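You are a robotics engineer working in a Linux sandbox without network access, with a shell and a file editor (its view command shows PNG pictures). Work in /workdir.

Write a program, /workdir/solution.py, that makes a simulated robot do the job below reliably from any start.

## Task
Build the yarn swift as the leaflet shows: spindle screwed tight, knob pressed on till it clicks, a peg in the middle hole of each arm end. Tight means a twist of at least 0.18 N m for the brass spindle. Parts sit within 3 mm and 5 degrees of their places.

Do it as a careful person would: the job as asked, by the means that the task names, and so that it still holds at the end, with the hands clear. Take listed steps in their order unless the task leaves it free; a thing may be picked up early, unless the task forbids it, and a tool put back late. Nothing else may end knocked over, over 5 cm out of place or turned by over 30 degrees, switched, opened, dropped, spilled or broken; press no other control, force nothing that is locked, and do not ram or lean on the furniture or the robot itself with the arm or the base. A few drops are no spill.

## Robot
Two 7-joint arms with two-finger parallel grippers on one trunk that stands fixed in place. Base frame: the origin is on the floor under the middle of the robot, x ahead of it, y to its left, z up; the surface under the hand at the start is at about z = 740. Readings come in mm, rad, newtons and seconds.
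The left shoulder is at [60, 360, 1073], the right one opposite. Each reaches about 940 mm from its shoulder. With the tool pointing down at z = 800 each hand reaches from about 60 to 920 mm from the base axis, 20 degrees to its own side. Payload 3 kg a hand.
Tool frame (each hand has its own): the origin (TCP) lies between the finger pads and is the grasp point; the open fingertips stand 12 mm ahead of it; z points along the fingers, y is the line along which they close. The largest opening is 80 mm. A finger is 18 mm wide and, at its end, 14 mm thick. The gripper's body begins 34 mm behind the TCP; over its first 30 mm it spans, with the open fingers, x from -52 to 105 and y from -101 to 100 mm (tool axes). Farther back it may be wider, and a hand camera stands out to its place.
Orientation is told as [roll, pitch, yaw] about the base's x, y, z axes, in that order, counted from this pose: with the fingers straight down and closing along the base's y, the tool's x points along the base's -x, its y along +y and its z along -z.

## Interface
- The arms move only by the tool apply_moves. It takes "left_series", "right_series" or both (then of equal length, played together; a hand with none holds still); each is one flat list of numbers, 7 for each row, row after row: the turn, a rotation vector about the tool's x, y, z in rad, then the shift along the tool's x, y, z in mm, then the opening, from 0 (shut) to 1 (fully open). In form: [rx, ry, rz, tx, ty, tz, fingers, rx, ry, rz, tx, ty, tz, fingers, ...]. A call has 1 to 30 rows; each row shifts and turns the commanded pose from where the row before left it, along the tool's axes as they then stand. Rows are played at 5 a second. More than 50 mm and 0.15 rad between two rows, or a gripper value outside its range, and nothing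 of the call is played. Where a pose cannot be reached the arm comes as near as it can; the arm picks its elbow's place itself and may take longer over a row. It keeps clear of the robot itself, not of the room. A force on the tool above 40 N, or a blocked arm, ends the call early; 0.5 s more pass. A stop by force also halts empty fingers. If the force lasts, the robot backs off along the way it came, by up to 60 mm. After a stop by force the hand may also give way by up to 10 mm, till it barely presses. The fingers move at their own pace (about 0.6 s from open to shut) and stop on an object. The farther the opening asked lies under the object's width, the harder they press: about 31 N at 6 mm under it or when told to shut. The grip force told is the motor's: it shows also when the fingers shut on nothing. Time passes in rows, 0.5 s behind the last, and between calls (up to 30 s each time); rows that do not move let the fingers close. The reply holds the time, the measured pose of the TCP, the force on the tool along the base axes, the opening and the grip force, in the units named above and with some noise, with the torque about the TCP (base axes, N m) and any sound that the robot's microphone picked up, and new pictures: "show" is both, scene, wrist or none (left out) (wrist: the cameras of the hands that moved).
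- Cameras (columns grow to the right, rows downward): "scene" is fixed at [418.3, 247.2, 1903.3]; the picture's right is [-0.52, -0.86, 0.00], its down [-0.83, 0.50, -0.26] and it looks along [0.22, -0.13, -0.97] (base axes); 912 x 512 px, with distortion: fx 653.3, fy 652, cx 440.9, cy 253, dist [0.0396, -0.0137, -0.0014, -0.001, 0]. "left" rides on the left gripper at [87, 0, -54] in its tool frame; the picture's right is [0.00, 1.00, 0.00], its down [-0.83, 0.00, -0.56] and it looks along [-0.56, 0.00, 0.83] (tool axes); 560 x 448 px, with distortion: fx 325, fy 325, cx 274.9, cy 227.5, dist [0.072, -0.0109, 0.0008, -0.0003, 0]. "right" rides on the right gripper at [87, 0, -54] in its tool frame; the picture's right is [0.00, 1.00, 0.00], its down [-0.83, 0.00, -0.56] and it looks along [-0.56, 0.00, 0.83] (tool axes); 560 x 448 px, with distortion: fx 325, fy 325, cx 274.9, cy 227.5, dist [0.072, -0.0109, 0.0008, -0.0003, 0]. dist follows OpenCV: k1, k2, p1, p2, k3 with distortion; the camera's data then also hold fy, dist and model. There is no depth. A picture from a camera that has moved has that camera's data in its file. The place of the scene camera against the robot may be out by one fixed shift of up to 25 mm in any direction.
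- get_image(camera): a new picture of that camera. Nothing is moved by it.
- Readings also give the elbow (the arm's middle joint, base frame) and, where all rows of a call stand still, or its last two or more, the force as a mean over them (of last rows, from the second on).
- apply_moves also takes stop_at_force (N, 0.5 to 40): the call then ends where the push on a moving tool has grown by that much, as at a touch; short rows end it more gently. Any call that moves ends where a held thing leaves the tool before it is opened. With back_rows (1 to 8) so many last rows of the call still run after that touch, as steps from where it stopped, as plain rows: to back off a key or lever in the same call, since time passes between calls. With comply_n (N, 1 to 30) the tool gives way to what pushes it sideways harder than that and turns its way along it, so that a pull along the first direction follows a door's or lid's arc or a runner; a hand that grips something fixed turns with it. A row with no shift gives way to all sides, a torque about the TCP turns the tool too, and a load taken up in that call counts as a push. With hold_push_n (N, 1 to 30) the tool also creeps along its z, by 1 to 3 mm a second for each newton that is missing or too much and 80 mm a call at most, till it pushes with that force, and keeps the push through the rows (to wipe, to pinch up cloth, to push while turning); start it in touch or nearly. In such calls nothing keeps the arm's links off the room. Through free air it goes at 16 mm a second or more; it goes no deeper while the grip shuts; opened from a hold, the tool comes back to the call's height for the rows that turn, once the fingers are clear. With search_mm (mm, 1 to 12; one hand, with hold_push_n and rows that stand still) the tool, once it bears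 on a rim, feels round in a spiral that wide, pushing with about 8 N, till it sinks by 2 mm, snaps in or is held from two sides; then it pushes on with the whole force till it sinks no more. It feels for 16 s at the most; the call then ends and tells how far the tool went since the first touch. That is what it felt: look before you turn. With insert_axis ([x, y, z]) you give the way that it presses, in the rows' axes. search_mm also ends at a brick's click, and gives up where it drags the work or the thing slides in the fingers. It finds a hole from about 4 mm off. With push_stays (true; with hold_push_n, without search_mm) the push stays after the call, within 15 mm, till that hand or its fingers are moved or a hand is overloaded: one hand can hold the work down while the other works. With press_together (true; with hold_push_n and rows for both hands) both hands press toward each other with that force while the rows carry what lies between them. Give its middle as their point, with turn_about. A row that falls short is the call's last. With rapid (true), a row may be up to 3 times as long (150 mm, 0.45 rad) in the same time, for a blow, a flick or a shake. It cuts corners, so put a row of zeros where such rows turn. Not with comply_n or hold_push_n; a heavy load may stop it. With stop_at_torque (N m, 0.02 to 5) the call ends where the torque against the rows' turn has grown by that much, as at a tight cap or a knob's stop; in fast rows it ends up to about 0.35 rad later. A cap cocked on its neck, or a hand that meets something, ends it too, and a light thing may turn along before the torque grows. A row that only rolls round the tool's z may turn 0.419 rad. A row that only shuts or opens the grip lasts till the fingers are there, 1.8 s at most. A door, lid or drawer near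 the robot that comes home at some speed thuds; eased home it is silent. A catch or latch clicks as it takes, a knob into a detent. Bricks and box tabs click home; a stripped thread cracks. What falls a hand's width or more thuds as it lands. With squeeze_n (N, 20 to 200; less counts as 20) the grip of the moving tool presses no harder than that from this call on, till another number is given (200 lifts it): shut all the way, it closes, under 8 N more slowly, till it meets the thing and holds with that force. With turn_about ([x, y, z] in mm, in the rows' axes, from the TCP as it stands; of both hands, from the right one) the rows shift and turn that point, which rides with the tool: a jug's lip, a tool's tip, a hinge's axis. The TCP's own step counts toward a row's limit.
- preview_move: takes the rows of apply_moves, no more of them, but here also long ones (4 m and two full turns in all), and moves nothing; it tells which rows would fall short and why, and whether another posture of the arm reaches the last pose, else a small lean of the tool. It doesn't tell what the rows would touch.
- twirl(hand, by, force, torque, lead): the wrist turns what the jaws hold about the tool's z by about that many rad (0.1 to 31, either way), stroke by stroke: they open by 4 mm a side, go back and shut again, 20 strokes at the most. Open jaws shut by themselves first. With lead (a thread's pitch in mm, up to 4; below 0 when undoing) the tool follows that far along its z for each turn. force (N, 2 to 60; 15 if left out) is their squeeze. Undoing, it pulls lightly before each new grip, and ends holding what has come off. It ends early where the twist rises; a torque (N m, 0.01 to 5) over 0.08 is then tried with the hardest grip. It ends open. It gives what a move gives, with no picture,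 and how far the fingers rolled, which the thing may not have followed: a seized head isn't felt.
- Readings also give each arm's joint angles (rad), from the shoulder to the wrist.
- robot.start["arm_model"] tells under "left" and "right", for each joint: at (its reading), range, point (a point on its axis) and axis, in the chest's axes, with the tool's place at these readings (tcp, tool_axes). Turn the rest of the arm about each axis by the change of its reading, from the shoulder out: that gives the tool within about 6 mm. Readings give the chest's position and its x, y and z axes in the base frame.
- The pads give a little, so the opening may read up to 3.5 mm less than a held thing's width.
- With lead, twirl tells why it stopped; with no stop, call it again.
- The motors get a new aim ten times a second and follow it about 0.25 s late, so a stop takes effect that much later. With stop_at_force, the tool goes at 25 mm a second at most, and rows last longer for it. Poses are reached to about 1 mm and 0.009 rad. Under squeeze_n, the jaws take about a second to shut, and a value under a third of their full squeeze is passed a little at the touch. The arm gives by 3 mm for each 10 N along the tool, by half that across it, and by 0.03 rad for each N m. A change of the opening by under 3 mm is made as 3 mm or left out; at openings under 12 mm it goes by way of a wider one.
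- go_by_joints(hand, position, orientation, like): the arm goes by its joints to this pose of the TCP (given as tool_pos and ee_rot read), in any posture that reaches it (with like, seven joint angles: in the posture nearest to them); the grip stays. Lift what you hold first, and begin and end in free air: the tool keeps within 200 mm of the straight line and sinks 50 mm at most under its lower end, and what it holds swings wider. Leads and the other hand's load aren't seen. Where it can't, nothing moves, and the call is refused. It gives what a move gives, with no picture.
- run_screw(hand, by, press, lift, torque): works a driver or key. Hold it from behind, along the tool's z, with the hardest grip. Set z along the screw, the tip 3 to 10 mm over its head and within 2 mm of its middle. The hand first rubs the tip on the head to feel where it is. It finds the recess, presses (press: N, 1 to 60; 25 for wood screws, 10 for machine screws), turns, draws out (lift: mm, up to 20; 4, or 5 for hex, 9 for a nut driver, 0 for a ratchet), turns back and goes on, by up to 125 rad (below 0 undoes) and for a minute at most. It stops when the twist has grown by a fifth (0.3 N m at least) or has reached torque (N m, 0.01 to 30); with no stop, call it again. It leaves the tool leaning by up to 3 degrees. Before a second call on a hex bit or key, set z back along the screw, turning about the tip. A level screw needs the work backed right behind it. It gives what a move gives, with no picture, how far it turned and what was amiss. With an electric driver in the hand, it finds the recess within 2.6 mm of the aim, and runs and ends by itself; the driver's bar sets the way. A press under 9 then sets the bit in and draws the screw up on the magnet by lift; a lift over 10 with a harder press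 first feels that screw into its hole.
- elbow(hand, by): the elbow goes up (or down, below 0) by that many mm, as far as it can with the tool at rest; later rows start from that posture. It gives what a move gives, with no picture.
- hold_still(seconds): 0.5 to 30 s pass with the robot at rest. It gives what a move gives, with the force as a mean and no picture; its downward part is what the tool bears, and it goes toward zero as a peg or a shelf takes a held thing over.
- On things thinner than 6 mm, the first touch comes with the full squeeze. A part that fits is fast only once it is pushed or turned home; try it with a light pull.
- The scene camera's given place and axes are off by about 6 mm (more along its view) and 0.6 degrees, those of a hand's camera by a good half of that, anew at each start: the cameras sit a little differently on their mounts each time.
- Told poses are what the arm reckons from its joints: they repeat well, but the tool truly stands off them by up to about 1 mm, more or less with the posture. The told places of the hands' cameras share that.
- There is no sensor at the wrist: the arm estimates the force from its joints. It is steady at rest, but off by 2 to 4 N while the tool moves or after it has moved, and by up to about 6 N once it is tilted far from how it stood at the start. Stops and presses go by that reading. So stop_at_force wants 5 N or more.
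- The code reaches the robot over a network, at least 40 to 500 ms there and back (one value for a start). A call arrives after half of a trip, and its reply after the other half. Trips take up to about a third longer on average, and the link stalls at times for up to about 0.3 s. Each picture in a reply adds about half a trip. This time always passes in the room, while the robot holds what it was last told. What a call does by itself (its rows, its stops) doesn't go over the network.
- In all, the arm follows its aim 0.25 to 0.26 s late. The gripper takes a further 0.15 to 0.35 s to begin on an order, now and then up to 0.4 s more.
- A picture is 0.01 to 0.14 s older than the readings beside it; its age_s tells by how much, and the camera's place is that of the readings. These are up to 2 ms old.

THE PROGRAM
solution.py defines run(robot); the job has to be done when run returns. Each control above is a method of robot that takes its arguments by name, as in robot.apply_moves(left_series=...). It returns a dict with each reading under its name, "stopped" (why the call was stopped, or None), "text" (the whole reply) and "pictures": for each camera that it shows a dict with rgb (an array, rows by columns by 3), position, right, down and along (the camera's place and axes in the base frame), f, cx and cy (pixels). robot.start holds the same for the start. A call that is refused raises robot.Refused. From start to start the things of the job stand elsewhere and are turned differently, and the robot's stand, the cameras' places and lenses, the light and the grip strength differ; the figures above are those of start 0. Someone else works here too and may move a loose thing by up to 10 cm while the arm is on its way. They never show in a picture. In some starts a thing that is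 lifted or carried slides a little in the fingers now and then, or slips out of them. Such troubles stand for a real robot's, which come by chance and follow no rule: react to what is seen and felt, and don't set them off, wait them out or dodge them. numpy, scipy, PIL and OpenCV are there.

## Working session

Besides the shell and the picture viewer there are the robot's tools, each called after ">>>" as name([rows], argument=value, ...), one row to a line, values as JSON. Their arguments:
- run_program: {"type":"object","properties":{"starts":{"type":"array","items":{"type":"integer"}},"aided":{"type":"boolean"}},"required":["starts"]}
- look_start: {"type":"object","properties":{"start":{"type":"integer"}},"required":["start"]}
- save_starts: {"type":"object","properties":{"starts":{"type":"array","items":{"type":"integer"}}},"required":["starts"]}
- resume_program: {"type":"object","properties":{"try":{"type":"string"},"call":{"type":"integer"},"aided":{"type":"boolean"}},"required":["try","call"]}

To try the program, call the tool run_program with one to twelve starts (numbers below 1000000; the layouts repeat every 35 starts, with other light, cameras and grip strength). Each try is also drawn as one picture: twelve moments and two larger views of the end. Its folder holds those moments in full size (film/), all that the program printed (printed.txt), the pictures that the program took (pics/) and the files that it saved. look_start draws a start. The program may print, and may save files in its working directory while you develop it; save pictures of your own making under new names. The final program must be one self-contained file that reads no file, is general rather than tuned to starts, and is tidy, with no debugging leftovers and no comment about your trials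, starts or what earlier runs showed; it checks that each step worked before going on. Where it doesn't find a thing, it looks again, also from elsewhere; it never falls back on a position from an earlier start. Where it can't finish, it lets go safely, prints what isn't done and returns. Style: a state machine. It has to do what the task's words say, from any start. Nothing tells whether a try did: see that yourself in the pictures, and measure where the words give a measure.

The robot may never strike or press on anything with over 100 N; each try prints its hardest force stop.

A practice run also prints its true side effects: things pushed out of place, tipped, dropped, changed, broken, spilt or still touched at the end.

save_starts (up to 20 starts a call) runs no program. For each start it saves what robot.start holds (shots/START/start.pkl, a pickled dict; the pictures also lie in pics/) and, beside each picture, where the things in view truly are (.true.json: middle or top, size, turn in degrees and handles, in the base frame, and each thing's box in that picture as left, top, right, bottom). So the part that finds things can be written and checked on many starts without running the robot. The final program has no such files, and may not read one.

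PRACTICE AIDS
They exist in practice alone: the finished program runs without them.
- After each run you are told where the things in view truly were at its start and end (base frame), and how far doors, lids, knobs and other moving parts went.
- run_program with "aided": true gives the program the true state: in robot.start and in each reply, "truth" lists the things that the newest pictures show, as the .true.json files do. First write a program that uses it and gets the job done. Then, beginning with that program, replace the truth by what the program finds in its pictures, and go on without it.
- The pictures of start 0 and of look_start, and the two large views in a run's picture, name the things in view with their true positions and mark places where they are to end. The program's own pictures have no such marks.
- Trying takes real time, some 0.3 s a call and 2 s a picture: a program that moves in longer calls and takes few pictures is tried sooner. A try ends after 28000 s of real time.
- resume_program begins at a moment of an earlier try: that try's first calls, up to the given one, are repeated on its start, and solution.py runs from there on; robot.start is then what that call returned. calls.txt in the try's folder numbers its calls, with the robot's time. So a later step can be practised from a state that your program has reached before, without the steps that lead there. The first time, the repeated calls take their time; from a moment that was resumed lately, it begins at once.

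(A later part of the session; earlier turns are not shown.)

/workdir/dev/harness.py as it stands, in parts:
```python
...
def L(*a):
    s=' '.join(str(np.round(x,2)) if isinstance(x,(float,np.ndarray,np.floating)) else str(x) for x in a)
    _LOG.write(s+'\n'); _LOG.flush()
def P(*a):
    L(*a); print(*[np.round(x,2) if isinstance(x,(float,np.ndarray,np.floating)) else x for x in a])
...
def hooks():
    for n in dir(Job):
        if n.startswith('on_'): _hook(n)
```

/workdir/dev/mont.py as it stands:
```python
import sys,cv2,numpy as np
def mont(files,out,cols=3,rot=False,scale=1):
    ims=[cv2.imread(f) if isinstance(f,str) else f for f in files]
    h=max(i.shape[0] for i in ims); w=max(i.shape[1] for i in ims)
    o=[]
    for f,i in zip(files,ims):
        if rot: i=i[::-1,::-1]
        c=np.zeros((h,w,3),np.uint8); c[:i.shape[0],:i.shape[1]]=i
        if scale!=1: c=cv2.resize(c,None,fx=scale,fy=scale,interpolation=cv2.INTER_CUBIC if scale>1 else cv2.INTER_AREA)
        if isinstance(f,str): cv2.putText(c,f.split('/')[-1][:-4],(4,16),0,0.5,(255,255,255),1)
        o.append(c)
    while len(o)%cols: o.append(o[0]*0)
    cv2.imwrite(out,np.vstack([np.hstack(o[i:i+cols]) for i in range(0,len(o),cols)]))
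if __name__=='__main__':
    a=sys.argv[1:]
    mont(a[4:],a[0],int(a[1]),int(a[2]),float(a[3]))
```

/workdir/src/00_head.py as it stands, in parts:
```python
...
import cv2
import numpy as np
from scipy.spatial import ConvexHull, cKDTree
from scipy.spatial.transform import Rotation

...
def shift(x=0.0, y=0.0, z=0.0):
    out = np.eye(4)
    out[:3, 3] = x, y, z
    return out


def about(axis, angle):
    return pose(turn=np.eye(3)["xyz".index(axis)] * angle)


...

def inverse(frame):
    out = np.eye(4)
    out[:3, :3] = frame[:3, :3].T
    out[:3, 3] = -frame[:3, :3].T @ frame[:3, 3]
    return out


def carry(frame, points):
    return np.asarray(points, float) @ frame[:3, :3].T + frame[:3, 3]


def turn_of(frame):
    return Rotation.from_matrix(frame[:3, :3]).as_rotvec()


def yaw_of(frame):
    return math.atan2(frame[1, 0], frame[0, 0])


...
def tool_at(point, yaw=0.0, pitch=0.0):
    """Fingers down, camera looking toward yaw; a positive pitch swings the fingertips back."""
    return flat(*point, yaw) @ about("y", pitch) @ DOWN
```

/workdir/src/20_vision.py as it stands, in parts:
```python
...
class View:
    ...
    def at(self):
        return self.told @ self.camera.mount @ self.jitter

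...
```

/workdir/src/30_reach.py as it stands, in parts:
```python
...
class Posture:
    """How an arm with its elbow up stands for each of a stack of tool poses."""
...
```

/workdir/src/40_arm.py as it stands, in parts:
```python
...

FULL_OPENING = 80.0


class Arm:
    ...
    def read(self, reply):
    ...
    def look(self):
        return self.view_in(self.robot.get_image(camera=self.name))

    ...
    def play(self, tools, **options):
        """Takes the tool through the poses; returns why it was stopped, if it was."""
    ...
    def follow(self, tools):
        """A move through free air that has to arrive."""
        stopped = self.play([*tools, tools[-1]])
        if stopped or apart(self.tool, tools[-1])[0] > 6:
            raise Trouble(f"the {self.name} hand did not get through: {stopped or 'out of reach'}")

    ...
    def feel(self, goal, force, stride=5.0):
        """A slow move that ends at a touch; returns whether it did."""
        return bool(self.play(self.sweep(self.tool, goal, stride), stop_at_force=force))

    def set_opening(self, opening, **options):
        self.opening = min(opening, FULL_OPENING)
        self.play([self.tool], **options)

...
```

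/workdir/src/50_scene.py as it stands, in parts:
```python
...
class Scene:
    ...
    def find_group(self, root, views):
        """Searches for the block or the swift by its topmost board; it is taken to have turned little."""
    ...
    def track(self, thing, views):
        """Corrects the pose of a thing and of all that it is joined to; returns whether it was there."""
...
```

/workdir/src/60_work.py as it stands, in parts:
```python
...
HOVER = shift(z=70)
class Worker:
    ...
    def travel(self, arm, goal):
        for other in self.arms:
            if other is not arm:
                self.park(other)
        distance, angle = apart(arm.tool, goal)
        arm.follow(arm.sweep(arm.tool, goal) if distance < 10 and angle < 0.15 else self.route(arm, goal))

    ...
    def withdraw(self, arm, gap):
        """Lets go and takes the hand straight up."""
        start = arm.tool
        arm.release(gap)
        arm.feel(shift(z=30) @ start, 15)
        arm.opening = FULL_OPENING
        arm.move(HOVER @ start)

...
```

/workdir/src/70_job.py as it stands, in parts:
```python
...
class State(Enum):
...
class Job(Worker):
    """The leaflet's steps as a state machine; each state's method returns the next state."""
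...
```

```bash
cd /workdir; python - <<'EOF'
p='/workdir/src/00_head.py'; s=open(p).read()
a=s.index("def inverse"); b=s.index("def carry")
s=s[:a]+s[b:]
s=s.replace("import numpy as np\n","import numpy as np\nfrom numpy.linalg import inv as inverse\n")
open(p,'w').write(s)
EOF
cut -c1-260 runs/014_start4/log.txt | sed -n '/on_screw/,/on_recover/p' | grep -v err | head -90
```

```text
== on_screw spindle
#93 mv16 r  t208 [ 379.3 -431.5 1058.4] F [-0.9  3.2  1.3] M [-0.61 -0.01 -0.12] w 80.0  
#94 mv15 l  t212 [588.5  11.8 869.9] F [ 0.8 -1.5  0.9] M [ 0.01  0.07 -0.08] w 80.0  
#95 pic 27 left
   track spindle True 0.76/99 sup 0.64 vague 0.18 d [-0.18 -0.05 -0.03] [ 0.41 -0.16 -0.11]
#96 mv4 l  t214 [589.3  11.3 870.5] F [ 0.1 -0.3  0.6] M [-0.02  0.14 -0.05] w 41.8  
#97 mv14 l {'stop_at_force': 10} t218 [589.5  11.5 800.3] F [-1.  -1.   0.8] M [-0.01  0.01 -0.07] w 41.8  
#98 mv1 l  t220 [589.7  11.5 800.5] F [-0.8 -1.2  0.7] M [ 0.04  0.03 -0.12] w 30.8  
#99 mv8 l {'hold_push_n': 15, 'stop_at_torque': 0.25} t223 [589.9  11.1 799.8] F [-6.4  3.  16. ] M [ 0.09 -0.11 -0.1 ] w 30.8  
   tot 1.6
#100 mv8 l {'hold_push_n': 15, 'stop_at_torque': 0.25} t226 [590.1  11.  799.4] F [-3.2  4.2 15.6] M [-0.06 -0.01  0.04] w 30.8  
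   tot 3.2
#101 mv8 l {'hold_push_n': 15, 'stop_at_torque': 0.25} t228 [590.2  11.  798.7] F [-2.2  2.4 13.1] M [-0.05 -0.01 -0.16] w 30.8  
   tot 4.8
#102 mv1 l  t230 [590.   11.  798.7] F [-0.8  0.   1. ] M [-0.12  0.04 -0.14] w 41.8  
#103 mv12 l  t233 [589.9  11.6 792.6] F [ 0.  -1.1  0.7] M [-0.05  0.12 -0.02] w 41.8  
#104 mv1 l  t235 [589.9  11.7 792.7] F [ 0.6 -1.2  1. ] M [-0.06  0.15  0.03] w 30.8  
#105 mv8 l {'hold_push_n': 15, 'stop_at_torque': 0.25} t238 [590.4  11.  792.1] F [-4.5  4.2 16. ] M [-0.43  0.28  0.07] w 30.8  
   tot 6.4
#106 mv8 l {'hold_push_n': 15, 'stop_at_torque': 0.25} t240 [589.6  10.3 791.9] F [-5.3  1.2 15.6] M [-0.09  0.37 -0.05] w 30.8  
   tot 8.0
#107 mv8 l {'hold_push_n': 15, 'stop_at_torque': 0.25} t242 [590.1  10.6 791.4] F [-0.1  0.4 10.8] M [-0.03  0.16  0.  ] w 30.8  
   tot 9.61
#108 mv1 l  t244 [589.9  10.6 791.5] F [ 0.4  0.1 -0.6] M [-0.13  0.02  0.  ] w 41.8  
#109 mv12 l  t248 [591.5  10.5 792.4] F [-0.9  1.  11.9] M [-0.14 -0.03  0.06] w 41.8  
#110 mv1 l  t250 [590.6  10.6 792.4] F [-1.8 -0.3 11.9] M [-0.25  0.12 -0.02] w 30.8  
#111 mv8 l {'hold_push_n': 15, 'stop_at_torque': 0.25} t252 [590.8  10.2 792.1] F [-1.4  0.1 15.5] M [-0.3   0.4   0.01] w 30.8  
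   tot 11.21
#112 mv8 l {'hold_push_n': 15, 'stop_at_torque': 0.25} t254 [590.3  10.  791.8] F [-3.3  0.  17.2] M [-0.07  0.45  0.03] w 30.8  
   tot 12.81
#113 mv8 l {'hold_push_n': 15, 'stop_at_torque': 0.25} t257 [590.2  10.5 791.5] F [-0.5 -1.6 12. ] M [ 0.08  0.21 -0.02] w 30.8  
   tot 14.41
#114 mv1 l  t258 [590.3  10.8 791.6] F [ 0.  -1.4  0.6] M [ 0.03  0.04 -0.05] w 41.8  
#115 mv12 l  t262 [591.1  10.5 792.5] F [-1.3  1.4 12.3] M [-0.26  0.02  0.01] w 41.8  
#116 mv1 l  t264 [590.6  10.7 792.5] F [-2.   0.4 12.5] M [-0.21  0.15 -0.15] w 30.8  
#117 mv8 l {'hold_push_n': 15, 'stop_at_torque': 0.25} t267 [590.8  10.3 792.2] F [-2.1 -0.2 14.8] M [-0.14  0.32  0.03] w 30.8  
   tot 16.02
#118 mv8 l {'hold_push_n': 15, 'stop_at_torque': 0.25} t270 [590.5  10.3 791.4] F [-3.6  0.6 15.8] M [-0.18  0.26 -0.12] w 30.8  
   tot 17.61
#119 mv8 l {'hold_push_n': 15, 'stop_at_torque': 0.25} t274 [590.4  10.7 791.5] F [-1.1 -0.8  1.5] M [-0.05 -0.09  0.22] w 30.8 stopped in row 8 (left hand): the torque grew by the amount asked; the commanded pose is now the measured one 
   tot 19.21
hit 19.21 791.5 [-0.05 -0.09  0.22]
#120 mv6 l {'hold_push_n': 15} t276 [590.4  10.7 791.4] F [-4.9  3.6 14.4] M [-0.05  0.12  0.05] w 30.8  
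0.06 0.05 14.4
#121 mv6 l {'hold_push_n': 15} t278 [590.5  10.6 791.4] F [-5.3  3.9 14.7] M [0.02 0.2  0.05] w 30.8  
0.06 0.05 14.7
#122 mv6 l {'hold_push_n': 15} t280 [590.6  10.6 791.4] F [-5.4  3.9 14.9] M [ 0.05  0.1  -0.07] w 30.8  
0.06 -0.07 14.9
#123 mv6 l {'hold_push_n': 15} t282 [590.6  10.6 791.4] F [-5.2  4.  15. ] M [0.01 0.2  0.07] w 30.8  
0.06 0.07 15.0
#124 mv6 l {'hold_push_n': 15} t284 [590.7  10.5 791.4] F [-5.3  4.  14.5] M [-0.01  0.06  0.02] w 30.8  
0.05 0.02 14.5
#125 mv6 l {'hold_push_n': 15} t285 [590.7  10.5 791.4] F [-6.2  4.  16.3] M [ 0.01  0.07 -0.09] w 30.8  
0.06 -0.09 16.3
#126 mv6 l {'hold_push_n': 15} t287 [590.8  10.5 791.4] F [-6.8  4.1 16.1] M [0.01 0.04 0.01] w 30.8  
0.06 0.01 16.1
#127 mv6 l {'hold_push_n': 15} t289 [590.9  10.4 791.4] F [-6.2  4.4 15.7] M [-0.02  0.13  0.05] w 30.8  
0.06 0.05 15.7
#128 mv1 l  t292 [590.8  10.5 791.4] F [-0.8 -0.4  0. ] M [-0.07  0.    0.04] w 40.8  
#129 mv7 l {'stop_at_force': 15} t294 [590.4  10.8 814.7] F [-0.1 -0.5 -0.2] M [-0.09  0.09 -0.14] w 40.8  
#130 mv3 l  t295 [590.2   9.7 861.4] F [ 0.  -0.2  0.8] M [-0.01  0.02  0.07] w 80.0  
#131 pic 28 left
   track spindle False 0.34/98 sup 0.3 vague 0.19 d [0. 0. 0.] [-0.  0. -0.]
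   track upper foot True 0.86/71 sup 0.85 vague 0.25 d [-0.13 -0.09  0.  ] [0.  0.  0.7]
False True -1.25
== on_choose spindle
== on_pick lower arm
   plan lower arm l(-30,14|w32 l0 g10 c1) > l(-30,14|w32 l0 g10 c1)
#132 mv30 l  t304 [773.6 293.5 885. ] F [-1.1 -0.8  0.1] M [-0.09 -0.1   0.  ] w 80.0  
#133 mv5 l  t306 [785.4 314.  824.5] F [-0.9  0.8  0.3] M [-0.21 -0.07 -0.07] w 80.0  
#134 pic 29 left
   track lower arm False 0.00/270 sup 0.0 vague 0.07 d [0. 0. 0.] [0. 0. 0.]
!! the lower arm is not where it was
== on_recover lower arm
```

```bash
cd /workdir/runs/014_start4; python - <<'EOF'
import sys; sys.path.insert(0,'/workdir/dev')
from mont import *
ims=[cv2.resize(cv2.imread(f)[250:650,360:760],None,fx=2,fy=2,interpolation=cv2.INTER_CUBIC) for f in ('o095.jpg','o131.jpg')]
mont(ims,'/tmp/a.png',2)
EOF
grep -i "sound\|crack\|click\|thud" log.txt | head; cat calls.txt | sed -n 100,110p
```

```text
100 226.1 s apply_moves
101 228.5 s apply_moves
102 230.1 s apply_moves
103 233.2 s apply_moves
104 235.1 s apply_moves
105 237.5 s apply_moves
106 239.8 s apply_moves
107 242.2 s apply_moves
108 244.4 s apply_moves
109 247.6 s apply_moves
110 249.5 s apply_moves
```

View /tmp/a.png

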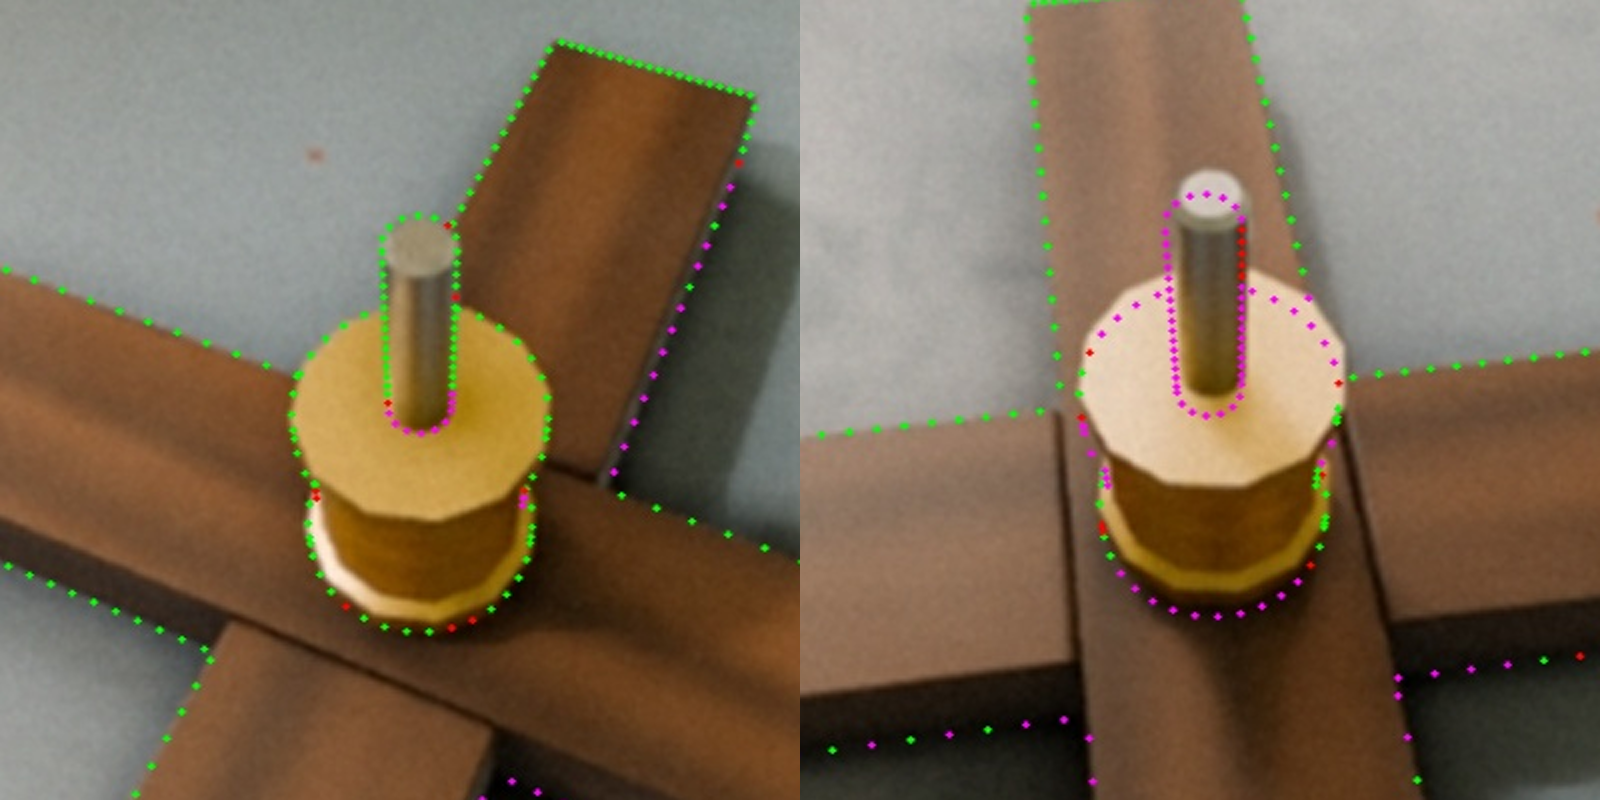

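```bash
cd /workdir; python - <<'EOF'
p='/workdir/src/40_arm.py'; s=open(p).read()
s=s.replace('''    def set_opening(''','''    def push(self, tools, force, **options):
        """Plays poses while pressing straight down, then eases off by what the arm has given."""
        stopped = self.play(tools, hold_push_n=force, **options)
        if self.force[2] > 0.5 * force:
            self.play([shift(z=GIVE * force) @ self.tool])
        return stopped

    def set_opening(''')
s=s.replace("FULL_OPENING = 80.0\n","FULL_OPENING = 80.0\nGIVE = 0.35  # mm that the arm yields for each newton\n")
open(p,'w').write(s)
EOF
cat > dev/e2.py <<'EOF'
def on_screw(s):
    sc=s.scene; sp=sc.spindle
    arm=min(s.arms,key=lambda a:Posture(a,tool_at(sp.at[:3,3])).stretch[0])
    def tool_roll(r,z):
        t=tool_at(carry(sp.at,(0,0,z))); return t@about('z',r-Posture(arm,t).roll[0])
    r0=arm.roll_range[0]+0.3
    s.travel(arm,HOVER@tool_roll(r0,36)); sc.track(sp,[arm.look()])
    arm.opening=42; t=tool_roll(r0,36); arm.follow([HOVER@t]*3); arm.feel(t,10)
    hit=False; tot=0; F=20
    for stroke in range(9):
        arm.set_opening(0); z0=arm.tool[2,3]; k=0
        while k<4.7 and not hit:
            a=arm.tool
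            hit=arm.play([a@about('z',0.1*i) for i in range(1,17)],hold_push_n=F,stop_at_torque=0.35); k+=1.6
            tot+=turn_of(inverse(a)@arm.tool)[2]; L('   tot',tot)
        if hit:
            P('hit',tot,arm.tool[2,3],arm.moment)
            for i in range(12):
                a=arm.tool; arm.play([a@about('z',0.02*i) for i in (1,2,3,4,4,4)],hold_push_n=F); P(turn_of(inverse(a)@arm.tool)[2],arm.moment[2],arm.force[2])
            break
        arm.opening=42; arm.play([shift(z=0.4*F)@arm.tool]*3); a=arm.tool
        arm.play([a@about('z',-0.4*i) for i in range(1,13)])
    y=yaw_of(sc.lower_foot.at); s.withdraw(arm,5); sp.at=shift(z=-5.5)@sp.at
    v=arm.look(); P(sc.find_group(sc.lower_foot,[v]),sc.track(sp,[v]),np.degrees(yaw_of(sc.lower_foot.at)-y))
    s.tight=True
    return State.CHOOSE
Job.on_screw=on_screw
hooks()
EOF
./mk harness e2
```

```text
(no output)
```

>>> run_program(starts=[4,5])

```text
start 4: the program ran to its end; ended at 657 s after 314 calls; force stops 0; side effects: none; picture: runs/015_start4/film.png
truly, at the start (base frame, mm): 
truly, at the end (base frame, mm): lower foot middle [594.0, 10.0, 750.0], turned 45.0 degrees; upper foot middle [594.0, 10.0, 750.0], turned -45.0 degrees; swift arm middle [595.0, 9.0, 801.0], turned -135.0 degrees; swift arm middle [595.0, 9.0, 801.0], turned -44.0 degrees; yarn peg middle [672.0, 88.0, 844.0], turned -105.0 degrees; yarn peg middle [674.0, -67.0, 844.0], turned -90.0 degrees; yarn peg middle [518.0, -69.0, 844.0], turned -135.0 degrees; yarn peg middle [515.0, 86.0, 844.0], turned -76.0 degrees; brass spindle middle [594.0, 10.0, 783.0], turned -65.0 degrees; top knob middle [594.0, 10.0, 828.0], turned -88.0 degrees; peg block middle [616.0, -281.0, 752.0],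 turned -118.0 degrees
lower foot in 1 [-0.3 -1.1 -0.2]
upper foot in 1 [0.2 0.6 0. ]
spindle in 3 [ 0.9  2.2 -1.4]
hit 29.8 788.4 [-0.22  0.07 -0.05]
0.07 0.13 18.5
0.08 0.28 22.6
0.09 0.23 18.8
0.08 0.12 19.1
0.09 0.24 19.0
0.08 0.29 17.9
0.08 0.18 22.3
0.08 0.33 22.2
0.08 0.15 19.4
0.08 0.12 19.2
0.08 0.28 19.5
0.08 0.25 19.2
True True -0.21
lower arm in 1 [ 0.1 -0.4 -0. ]
upper arm in 1 [ 0.4  0.7 -0.7]
knob in 3 [-0.5 -0.5  8.5]
place: the knob is not where it was put
peg in 1 [-0.2 -0.1 -2.9]
peg in 1 [ 0.6 -0.1 -3.5]
peg in 1 [-0.1 -0.1 -4.7]
peg in 1 [-0.3  0.5 -3.9]

start 5: the program ran to its end; ended at 363 s after 150 calls; force stops 0; side effects: sw foot is still touched; picture: runs/015_start5/film.png
truly, at the start (base frame, mm): 
truly, at the end (base frame, mm): 
lower foot in 1 [ 0.7 -0.3 -0.5]
place: the lower foot is not where it was
recover: the lower foot is not to be seen
recover: the lower foot is not to be seen
recover: the lower foot is not to be seen
recover: the lower foot is not to be seen
recover: the lower foot is not to be seen
```

```bash
cd /workdir; cut -c1-200 runs/015_start4/log.txt | sed -n '/on_screw/,/on_pick/p' | grep -v "err\|tot" | tail -32;  cut -c1-400 runs/015_start4/log.txt | sed -n '/on_place knob/,/on_choose peg/p' | grep -v "err" | cut -c1-330
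```

```text
0.07 0.13 18.5
#136 mv6 l {'hold_push_n': 20} t335 [594.7  11.  788.4] F [-6.8  5.4 22.6] M [0.14 0.36 0.28] w 30.8  
0.08 0.28 22.6
#137 mv6 l {'hold_push_n': 20} t337 [595.3  10.7 788.6] F [-2.6  0.4 18.8] M [-0.18 -0.13  0.23] w 30.8  
0.09 0.23 18.8
#138 mv6 l {'hold_push_n': 20} t339 [595.5  10.6 788.6] F [-5.3  2.6 19.1] M [-0.49 -0.28  0.12] w 30.8  
0.08 0.12 19.1
#139 mv6 l {'hold_push_n': 20} t341 [595.7  10.4 788.6] F [-1.3  0.8 19. ] M [-0.24 -0.02  0.24] w 30.8  
0.09 0.24 19.0
#140 mv6 l {'hold_push_n': 20} t343 [595.6  10.3 788.6] F [ 0.1  0.  17.9] M [-0.01  0.2   0.29] w 30.8  
0.08 0.29 17.9
#141 mv6 l {'hold_push_n': 20} t345 [595.7  10.3 788.4] F [-3.4  2.3 22.3] M [0.02 0.31 0.18] w 30.8  
0.08 0.18 22.3
#142 mv6 l {'hold_push_n': 20} t347 [595.8  10.1 788.4] F [-3.   2.4 22.2] M [-0.14  0.2   0.33] w 30.8  
0.08 0.33 22.2
#143 mv6 l {'hold_push_n': 20} t349 [595.8  10.  788.4] F [-1.3  0.3 19.4] M [-0.47 -0.15  0.15] w 30.8  
0.08 0.15 19.4
#144 mv6 l {'hold_push_n': 20} t351 [595.7   9.8 788.4] F [-0.9  1.5 19.2] M [-0.62 -0.12  0.12] w 30.8  
0.08 0.12 19.2
#145 mv6 l {'hold_push_n': 20} t353 [595.7   9.5 788.3] F [-0.9 -1.5 19.5] M [-0.16  0.2   0.28] w 30.8  
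0.08 0.28 19.5
#146 mv6 l {'hold_push_n': 20} t355 [595.7   9.4 788.3] F [-0.1 -2.1 19.2] M [-0.07  0.02  0.25] w 30.8  
0.08 0.25 19.2
#147 mv1 l  t357 [595.7   9.2 788.4] F [ 0.3 -0.1  1.2] M [-0.04  0.12 -0.1 ] w 40.8  
#148 mv6 l {'stop_at_force': 15} t359 [593.1  11.6 807.3] F [ 0.9 -0.5 -0.7] M [-0.06  0.26 -0.08] w 40.8  
#149 mv3 l  t360 [595.9   9.5 858.5] F [-0.4 -0.6  0. ] M [-0.01 -0.01 -0.04] w 80.0  
#150 pic 28 left
   track upper foot True 0.91/69 sup 0.91 vague 0.26 d [-0.54  0.15  0.  ] [0.   0.   0.06]
   track spindle True 0.83/97 sup 0.83 vague 0.18 d [ 0.07 -0.02  0.08] [ 0.02 -0.11 -0.  ]
True True -0.21
== on_choose spindle
== on_pick lower arm
== on_place knob
#201 mv16 r  t458 [596.5  13.1 853.1] F [ 0.5 -1.2  1.2] M [ 0.1  -0.06 -0.16] w 27.0  
#202 pic 41 right
   load knob 0.66 d(tool) [ 1.32 -0.27  1.64] [-0.02 -0.92 -0.04]
   track upper arm True 0.89/144 sup 0.79 vague 0.07 d [-1.02 -0.46  0.17] [ 0.16  0.03 -0.08]
#203 mv2 r  t460 [595.8  12.2 853.2] F [-1.  -1.3 -0.2] M [ 0.13  0.   -0.19] w 27.0  
#204 mv2 r  t461 [595.6  13.8 844.4] F [-1.8 -1.   1.4] M [ 0.01 -0.29 -0.18] w 27.0  
#205 pic 42 right
   load knob 0.62 d(tool) [-0.53  0.49  0.23] [-0.03 -0.01 -0.04]
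#206 mv2 r  t463 [595.4  12.9 844.6] F [-1.5 -1.3  1.3] M [-0.03 -0.33 -0.31] w 27.0  
#207 mv2 r  t464 [596.   11.7 844.6] F [0.  0.9 0.2] M [-0.44 -0.04 -0.16] w 27.0  
#208 mv2 r  t465 [595.4  13.  845.7] F [ 0.  -1.4 -0.4] M [ 0.05 -0.17 -0.17] w 27.0  
#209 mv2 r  t466 [595.3  12.8 844.4] F [-0.1 -0.9 -1.3] M [ 0.05  0.01 -0.1 ] w 27.0  
#210 mv11 r {'stop_at_force': 8} t468 [595.4  12.9 843.1] F [-2.1  0.4  0.3] M [-0.36 -0.27 -0.06] w 27.0 stopped in row 4 (right hand): FORCE; the commanded pose now lies on the row's line, as far along as the tool got 
#211 mv3 r {'hold_push_n': 10, 'search_mm': 3, 'insert_axis': [-0.022997972220302063, -0.004998656730502056, 0.999723014991975]} t474 [595.2  11.8 836.3] F [-3.3 -0.2  1.9] M [-0.35 -0.52 -0.23] w 27.0 stopped in row 3 (right hand): it sank and bears again, or is held from two sides; the commanded pose is now the measured one th
#212 mv7 r {'stop_at_force': 8} t475 [595.2  11.9 836.2] F [-2.6  0.4  0.9] M [-0.39 -0.41 -0.3 ] w 27.0 stopped in row 4 (right hand): FORCE; the commanded pose now lies on the row's line, as far along as the tool got 
knob in 3 [-0.5 -0.5  8.5]
#213 mv15 r {'hold_push_n': 28} t479 [597.3  13.6 824.2] F [-2.4 -2.3 27.2] M [-0.24  0.15 -0.14] w 27.2  heard: snap
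#214 mv1 r  t481 [597.2  13.5 824.5] F [ 0.  -0.3  1.5] M [-0.12 -0.01 -0.09] w 39.2  
#215 mv6 r {'stop_at_force': 15} t483 [595.1  12.2 839.4] F [-0.3 -1.4 -1.3] M [ 0.07  0.06 -0.17] w 39.2  
#216 mv3 r  t485 [597.7  13.1 894.1] F [-1.   0.  -0.2] M [ 0.04 -0.12 -0.19] w 80.0  
#217 pic 43 right
   track knob False 0.42/60 sup 0.35 vague 0.13 d [0. 0. 0.] [ 0.  0. -0.]
!! the knob is not where it was put
== on_recover knob
#218 mv6 r  t488 [568.7  11.9 949.1] F [-0.7 -1.3  0.1] M [-0.05 -0.03 -0.16] w 80.0  
#219 pic 44 right
#220 mv21 r  t494 [610.2  -5.9 949.3] F [-2.1 -1.2  0.6] M [-0.04 -0.23 -0.35] w 80.0  
#221 pic 45 right
   track lower foot True 0.65/104 sup 0.54 vague 0.23 d [-0.05 -0.64  0.  ] [ 0.   0.  -0.1]
   track upper foot True 0.71/77 sup 0.68 vague 0.26 d [-0.01  0.01  0.  ] [0.   0.   0.01]
   track lower arm True 0.92/513 sup 0.91 vague 0.05 d [-0.  0. -0.] [0. 0. 0.]
   track upper arm True 0.94/416 sup 0.91 vague 0.06 d [-0.  0.  0.] [ 0. -0. -0.]
   track knob True 0.71/98 sup 0.61 vague 0.15 d [ 0.04 -0.02  0.15] [ 0.06  0.03 -0.  ]
== on_choose knob
== on_press knob
== on_choose knob
== on_pick peg
   plan peg l(0,57|w14 l0 g10 c0) > l(0,57|w14 l0 g10 c0)
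#222 mv24 r  t502 [ 379.5 -432.9 1058.8] F [-0.4 -1.3 -1.2] M [ 0.04 -0.12 -0.22] w 80.0  
#223 mv19 l  t506 [ 564.8 -215.3  889.9] F [ 0.8 -0.5  0.1] M [-0.09  0.14 -0.05] w 80.0  
#224 pic 46 left
   track peg True 0.75/109 sup 0.73 vague 0.18 d [ 1.09  0.28 -0.02] [-0.07  0.29  0.01]
#225 mv4 l  t508 [ 567.1 -214.1  889.6] F [ 0.6 -1.3  0.6] M [ 0.01  0.13 -0.1 ] w 34.2  
#226 mv14 l {'stop_at_force': 10} t512 [ 566.4 -215.5  821.2] F [0.6 0.2 2.1] M [-0.13  0.16 -0.05] w 34.2  
#227 mv1 l  t513 [ 566.5 -215.5  821.3] F [0.7 0.2 1.9] M [-0.13  0.17 -0.05] w 13.4  
#228 mv6 l {'stop_at_force': 25} t515 [ 566.8 -215.4  847. ] F [ 1.5 -0.1 -1.2] M [ 0.01  0.22 -0.11] w 13.4  
#229 mv3 l  t517 [ 566.7 -215.4  890.1] F [ 1.2  0.7 -0.1] M [-0.11  0.21  0.04] w 13.4  
#230 pic 47 left
   load peg 0.8 d(tool) [-0.68 -0.05  0.33] [0.22 0.03 0.  ]
== on_place peg
#231 mv11 l  t520 [697.4  72.3 897.8] F [ 0.2 -0.3  1.1] M [-0.22  0.1   0.08] w 13.4  
#232 pic 48 left
   load peg 0.84 d(tool) [-0.52 -0.04  0.98] [0.17 0.36 0.  ]
   track lower arm True 0.93/129 sup 0.91 vague 0.22 d [0.69 0.62 0.02] [ 0.13 -0.    0.12]
#233 mv2 l  t522 [671.2  88.  897.3] F [ 1.1 -0.2  1.1] M [-0.08 -0.09  0.07] w 13.4  
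#234 mv2 l  t523 [671.1  87.7 888.9] F [0.9 0.5 1.8] M [-0.16  0.25 -0.01] w 13.4  
#235 pic 49 left
   load peg 0.75 d(tool) [0.   0.04 0.57] [-0.07  0.37  0.  ]
#236 mv2 l  t525 [670.1  88.4 888.9] F [ 1.4 -0.1  1.8] M [-0.11  0.08 -0.12] w 13.4  
#237 mv2 l  t526 [670.1  88.1 889.6] F [1.1 0.1 1.4] M [-0.11  0.13 -0.07] w 13.4  
#238 mv2 l  t527 [670.1  88.1 889.6] F [1.1 0.1 1.5] M [-0.13  0.12 -0.07] w 13.4  
#239 mv2 l  t528 [671.5  89.  888.7] F [ 0.6 -0.3  1.7] M [-0.06  0.08  0.  ] w 13.4  
#240 mv12 l {'stop_at_force': 8} t532 [670.2  88.4 866.5] F [ 1.  -0.6  2.1] M [-0.1   0.15 -0.01] w 13.4  
peg in 1 [-0.2 -0.1 -2.9]
#241 mv1 l  t533 [670.2  88.4 866.5] F [ 0.9 -0.8  1.7] M [-0.09  0.16 -0.01] w 33.4  
#242 mv7 l {'stop_at_force': 15} t535 [669.9  88.1 896.1] F [ 0.  -0.2  0. ] M [-0.17  0.09 -0.09] w 33.4  
#243 mv3 l  t537 [670.6  88.5 936.7] F [-0.6  0.  -0.6] M [-0.01  0.03 -0.1 ] w 80.0  
#244 pic 50 left
   track peg True 0.82/117 sup 0.82 vague 0.15 d [-1.66  0.85 -0.32] [0.11 0.21 1.13]
== on_choose peg
```

View /workdir/runs/015_start4/film.png

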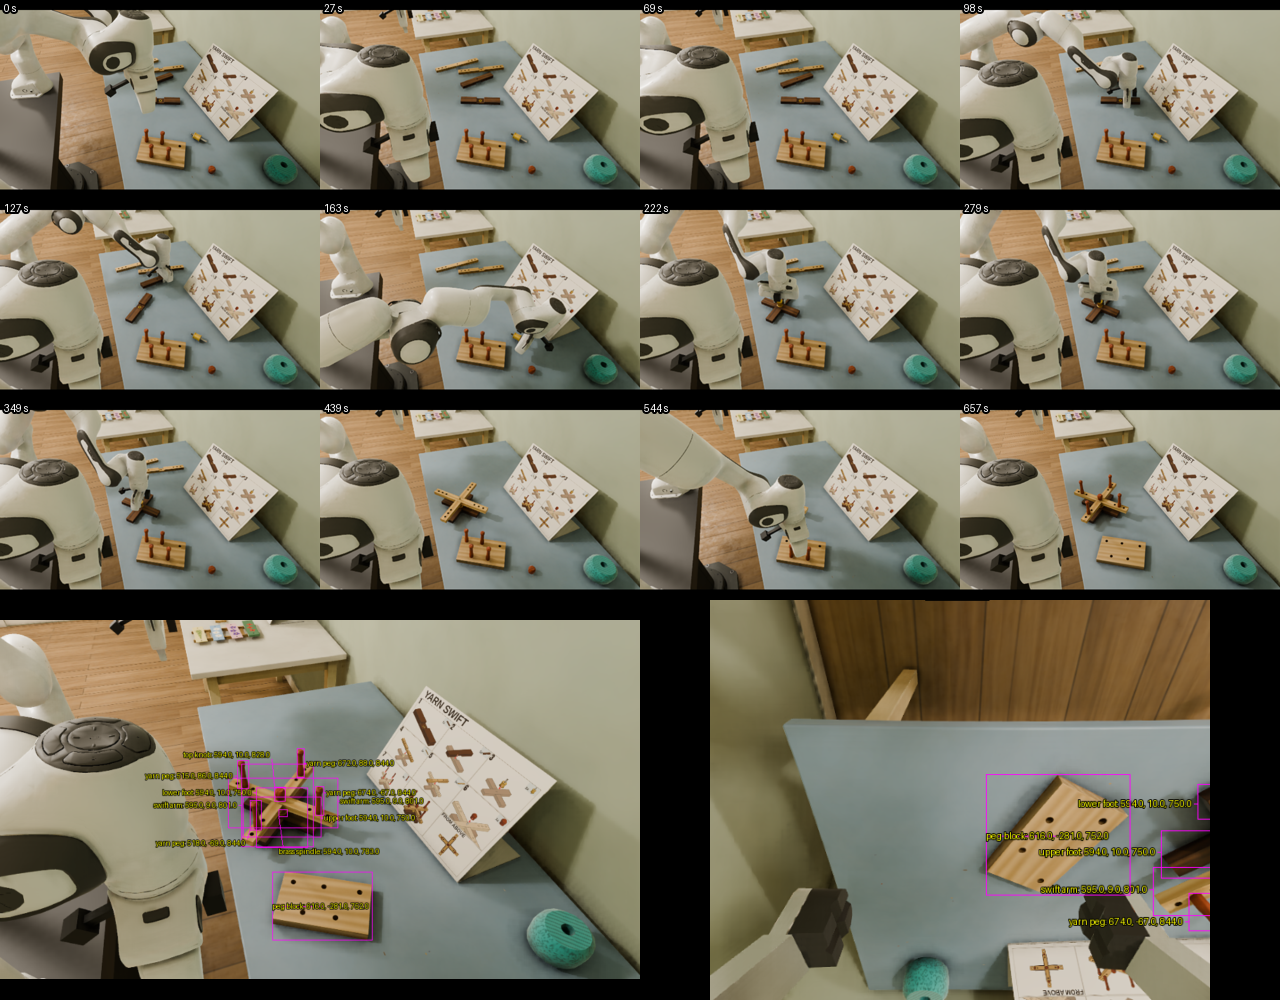

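```bash
cd /workdir; cut -c1-200 runs/015_start4/log.txt | sed -n '/on_screw/,/^hit/p' | grep -v "err\|tot" | sed "s/{'hold_push_n': 20, 'stop_at_torque': 0.35}/push/" | cut -c1-130;  cut -c1-200 runs/015_start5/log.txt | sed -n '/on_place upper/,$p' | grep -v "err" | head -40; tail -5 runs/015_start5/log.txt | cut -c1-200
```

```text
== on_screw spindle
#92 mv16 r  t200 [ 380.6 -432.6 1059.5] F [0.2 2.7 0.6] M [-0.5  -0.08 -0.21] w 80.0  
#93 mv15 l  t204 [591.8  12.6 872.6] F [-0.5 -0.4  1. ] M [-0.07  0.01 -0.09] w 80.0  
#94 pic 27 left
   track spindle True 0.75/96 sup 0.66 vague 0.19 d [ 0.3   0.27 -0.09] [0.48 0.04 0.13]
#95 mv4 l  t206 [591.1  13.2 870.3] F [-0.3 -0.7  0.7] M [-0.1  -0.06 -0.03] w 41.8  
#96 mv14 l {'stop_at_force': 10} t210 [591.   13.3 800.7] F [ 0.4 -1.   0.8] M [-0.02  0.11 -0.15] w 41.8  
#97 mv1 l  t212 [591.1  13.1 800.8] F [ 0.6 -1.   0.6] M [-0.03  0.1  -0.14] w 30.8  
#98 mv16 l push t218 [592.2  12.3 799.6] F [-5.5  1.  18.8] M [ 0.12  0.06 -0.04] w 30.8  
#99 mv16 l push t222 [591.4  11.8 798.8] F [-4.5  1.6 18.3] M [-0.07 -0.03  0.  ] w 30.8  
#100 mv16 l push t226 [591.3  12.6 797.7] F [-3.9  1.9 19.8] M [-0.27  0.04 -0.02] w 30.8  
#101 mv3 l  t227 [591.5  13.1 796.7] F [-0.3  0.   0.8] M [-0.24  0.04  0.04] w 41.8  
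#102 mv12 l  t230 [591.5  13.9 797.4] F [ 0.9 -0.1  0.5] M [-0.17  0.12 -0.09] w 41.8  
#103 mv1 l  t232 [591.1  12.6 797.6] F [ 1.9 -0.4  0.8] M [-0.18  0.22 -0.01] w 30.8  
#104 mv16 l push t236 [592.6  12.3 796.2] F [-2.8  1.1 18.4] M [-0.11  0.12 -0.05] w 30.8  
#105 mv16 l push t240 [593.1  12.3 795.3] F [-2.6  2.6 20.8] M [-0.07  0.03  0.07] w 30.8  
#106 mv16 l push t244 [593.2  11.9 794.8] F [-1.7 -0.3 18.7] M [ 0.04  0.02 -0.09] w 30.8  
#107 mv3 l  t246 [591.3  13.4 794. ] F [-0.2 -1.5  0.7] M [ 0.16 -0.01 -0.01] w 41.8  
#108 mv12 l  t249 [591.3  13.5 793.9] F [-0.9 -1.5  0. ] M [ 0.04 -0.06  0.13] w 41.8  
#109 mv1 l  t251 [591.7  13.  794. ] F [-0.4 -1.8  0.2] M [0.13 0.   0.02] w 31.0  
#110 mv16 l push t255 [592.5  12.2 793.1] F [-4.5  1.6 19.1] M [-0.15 -0.01 -0.13] w 30.8  
#111 mv16 l push t261 [591.9  11.3 791.3] F [-3.9  1.8 18.7] M [-0.04  0.1   0.06] w 30.8  
#112 mv16 l push t265 [591.6  12.4 790.5] F [-4.4  1.7 19.3] M [ 0.    0.09 -0.01] w 30.8  
#113 mv3 l  t266 [591.5  12.9 790.5] F [-1.2  0.5  3.6] M [-0.01  0.07 -0.11] w 41.8  
#114 mv12 l  t270 [591.6  13.4 790.7] F [-0.8 -0.1  3.6] M [-0.11 -0.03 -0.06] w 41.8  
#115 mv1 l  t271 [591.8  13.2 790.8] F [ 0.  -1.2  3.6] M [-0.16  0.05 -0.01] w 30.8  
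#116 mv16 l push t275 [592.6  11.9 790.4] F [-5.7  2.7 21.8] M [-0.37  0.34  0.03] w 30.8  
#117 mv16 l push t279 [591.4  11.6 790.3] F [-4.4  3.2 20.9] M [ 0.13  0.26 -0.1 ] w 30.8  
#118 mv16 l push t284 [591.2  12.5 789.9] F [-2.6  4.4 20.7] M [ 0.12  0.19 -0.08] w 30.8  
#119 mv3 l  t285 [590.8  12.  790. ] F [-0.9  0.3  3.7] M [-0.01  0.09 -0.14] w 41.8  
#120 mv12 l  t288 [591.1  12.  790.4] F [ 0.  -0.4 -1.4] M [-0.07  0.25  0.01] w 41.8  
#121 mv1 l  t290 [591.6  12.8 790.3] F [ 0.9 -0.3 -1. ] M [-0.04  0.18  0.  ] w 30.8  
#122 mv16 l push t294 [592.2  11.4 789.7] F [-3.8  2.1 19.3] M [-0.37  0.18 -0.01] w 30.8  
#123 mv16 l push t298 [591.3  11.  789.4] F [-3.4 -0.5 18.4] M [0.06 0.55 0.02] w 30.8  
#124 mv16 l push t302 [591.   12.2 788.9] F [-5.2  2.5 20.4] M [0.03 0.35 0.06] w 30.8  
#125 mv3 l  t304 [591.   12.7 789. ] F [ 0.1 -0.2  3.7] M [-0.02  0.13 -0.01] w 41.8  
#126 mv12 l  t307 [592.   12.9 789.4] F [-0.3  0.8  3.7] M [-0.07  0.01  0.  ] w 41.8  
#127 mv1 l  t309 [591.7  13.  789.5] F [ 1.7 -1.1  4. ] M [-0.14  0.    0.01] w 30.8  
#128 mv16 l push t313 [592.3  12.  789.1] F [-3.1  1.  20.8] M [-0.02  0.2   0.1 ] w 30.8  
#129 mv16 l push t317 [591.2  11.6 789. ] F [-4.2  2.3 18.6] M [ 0.    0.5  -0.07] w 30.8  
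#130 mv16 l push t321 [590.8  12.1 788.7] F [-2.9  2.6 19.2] M [ 0.2   0.38 -0.05] w 30.8  
#131 mv3 l  t322 [591.3  13.1 788.4] F [-0.9 -0.9  0.8] M [-0.09  0.    0.  ] w 41.8  
#132 mv12 l  t325 [591.4  12.9 788.5] F [-0.2 -0.6  0.1] M [ 0.05  0.13 -0.13] w 41.8  
#133 mv1 l  t327 [591.3  13.  788.5] F [-0.3 -0.8  0.4] M [-0.05  0.11 -0.08] w 30.8  
#134 mv16 l push t331 [592.6  12.3 788.4] F [-0.4  0.7  0.4] M [-0.22  0.07 -0.05] w 30.8 stopped in row 11 (left hand): the torqu
hit 29.8 788.4 [-0.22  0.07 -0.05]
== on_place upper foot
#59 mv10 l  t138 [513.2  36.3 788.2] F [-0.2 -0.8 -0.7] M [ 0.12  0.02 -0.08] w 39.8  
#60 pic 19 left
   load upper foot 0.81 d(tool) [-0.38 -0.35 -0.15] [0.01 0.15 0.07]
   track lower foot False 0.65/76 sup 0.29 vague 0.07 d [0. 0. 0.] [0. 0. 0.]
!! the lower foot is not where it was
== on_recover upper foot
#61 mv7 l {'stop_at_force': 20} t140 [513.2  35.8 818.5] F [-0.2  0.4 -1.4] M [-0.05  0.02 -0.05] w 39.8  
#62 mv18 l  t144 [493.2  80.7 949.2] F [-0.8  0.2 -2.1] M [ 0.09 -0.05 -0.04] w 39.8  
#63 pic 20 left
#64 mv12 l  t148 [515.3 159.1 938.9] F [-1.1  0.2 -1.2] M [-0.04 -0.17 -0.06] w 39.8  
#65 pic 21 left
   track lower foot False 0.01/105 sup -0.0 vague 0.14 d [0. 0. 0.] [0. 0. 0.]
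#66 mv14 l  t152 [445.1  89.5 938.9] F [ 0.   0.4 -1.1] M [-0.01  0.06  0.  ] w 39.8  
#67 pic 22 left
#68 mv9 l  t155 [ 482.7   55.3 1015.7] F [ 0.  -0.1 -1.8] M [-0.02  0.06  0.03] w 39.8  
#69 pic 23 left
   track lower arm True 0.97/187 sup 0.97 vague 0.22 d [-0.08  0.03  0.  ] [0.   0.   0.18]
   track peg True 0.91/190 sup 0.85 vague 0.22 d [ 0.64 -0.45 -0.07] [ 0.06 -0.06 -0.  ]
   track peg True 0.95/97 sup 0.91 vague 0.52 d [ 0.22 -0.17 -0.01] [ 0.11 -0.   -0.09]
#70 mv30 l  t163 [581.4  88.6 940.7] F [-0.4  0.  -1.3] M [-0.02  0.15  0.02] w 39.8  
#71 mv2 l  t164 [584.8  90.2 938.3] F [-0.8 -0.1 -0.6] M [-0.07  0.08 -0.05] w 39.8  
#72 pic 24 left
#73 mv20 l  t169 [ 481.4  123.3 1016.8] F [-0.4  0.6 -1.6] M [-0.09 -0.1  -0.1 ] w 39.8  
#74 pic 25 left
   track lower arm True 0.97/188 sup 0.97 vague 0.22 d [-0.    0.03  0.  ] [0.   0.   0.01]
   track peg True 0.91/190 sup 0.85 vague 0.22 d [-0.15  0.05 -0.05] [ 0.    0.11 -0.01]
   track peg True 0.95/96 sup 0.91 vague 0.53 d [ 0.12 -0.08 -0.01] [ 0.07  0.01 -0.05]
#75 mv14 l  t175 [592.5 167.2 995.5] F [-0.6 -1.1 -2.1] M [ 0.03 -0.08 -0.1 ] w 39.8  
#76 pic 26 left
#77 mv8 l  t177 [ 586.8   89.1 1082.1] F [-0.1  0.1 -1.3] M [ 0.02  0.06 -0.07] w 39.8  
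#78 pic 27 left
   track lower arm True 0.98/326 sup 0.97 vague 0.16 d [ 0.22 -0.15  0.  ] [0.   0.   0.02]
   track peg True 0.80/286 sup 0.77 vague 0.19 d [-0.08  0.2   0.03] [-0.04 -0.2  -0.05]
   track peg True 0.84/215 sup 0.77 vague 0.21 d [-0.03  0.3   0.05] [-0.14 -0.01 -0.  ]
   track peg True 0.67/140 sup 0.62 vague 0.5 d [ 0.28 -0.16 -0.01] [-0.02  0.12  0.09]
!! the lower foot is not to be seen
== on_recover upper foot
#79 mv7 l {'stop_at_force': 20} t181 [ 586.8   90.  1112. ] F [ 0.4  0.9 -2.6] M [-0.06  0.19 -0.08] w 39.8  
#80 mv27 l  t187 [539.5  89.  949.4] F [-0.2  0.4 -1.4] M [-0.06 -0.1   0.03] w 39.8  
   track block True 0.64/305 sup 0.62 vague 0.38 d [0.01 0.03 0.  ] [ 0.    0.   -0.06]
   track lower arm True 0.98/462 sup 0.97 vague 0.13 d [0.02 0.01 0.  ] [0. 0. 0.]
   track upper arm True 0.97/268 sup 0.96 vague 0.3 d [0.01 0.   0.  ] [ 0.  0. -0.]
   track spindle True 0.63/151 sup 0.58 vague 0.64 d [-0.09 -0.01  0.  ] [ 0.01 -0.03  0.06]
!! the lower foot is not to be seen
```

```bash
cd /workdir/runs/015_start5; ls o*; python - <<'EOF'
import sys; sys.path.insert(0,'/workdir/dev')
from mont import *
import glob
P=sorted(glob.glob('pics/*t.png'))[2:]
ims=[cv2.resize(cv2.imread(f),(560,448),interpolation=cv2.INTER_AREA) for f in sorted(glob.glob('o0*.jpg')) if 46<int(f[1:4])<70][-5:]+[cv2.imread(P[21])[::-1,::-1]]
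mont(ims,'/tmp/a.png',3)
EOF
```

```text
o036.jpg
o042.jpg
o044.jpg
o049.jpg
o052.jpg
o058.jpg
o060.jpg
o065.jpg
o069.jpg
o074.jpg
o078.jpg
o091.jpg
o096.jpg
o105.jpg
o109.jpg
o114.jpg
o127.jpg
o132.jpg
o141.jpg
o145.jpg
o150.jpg
```

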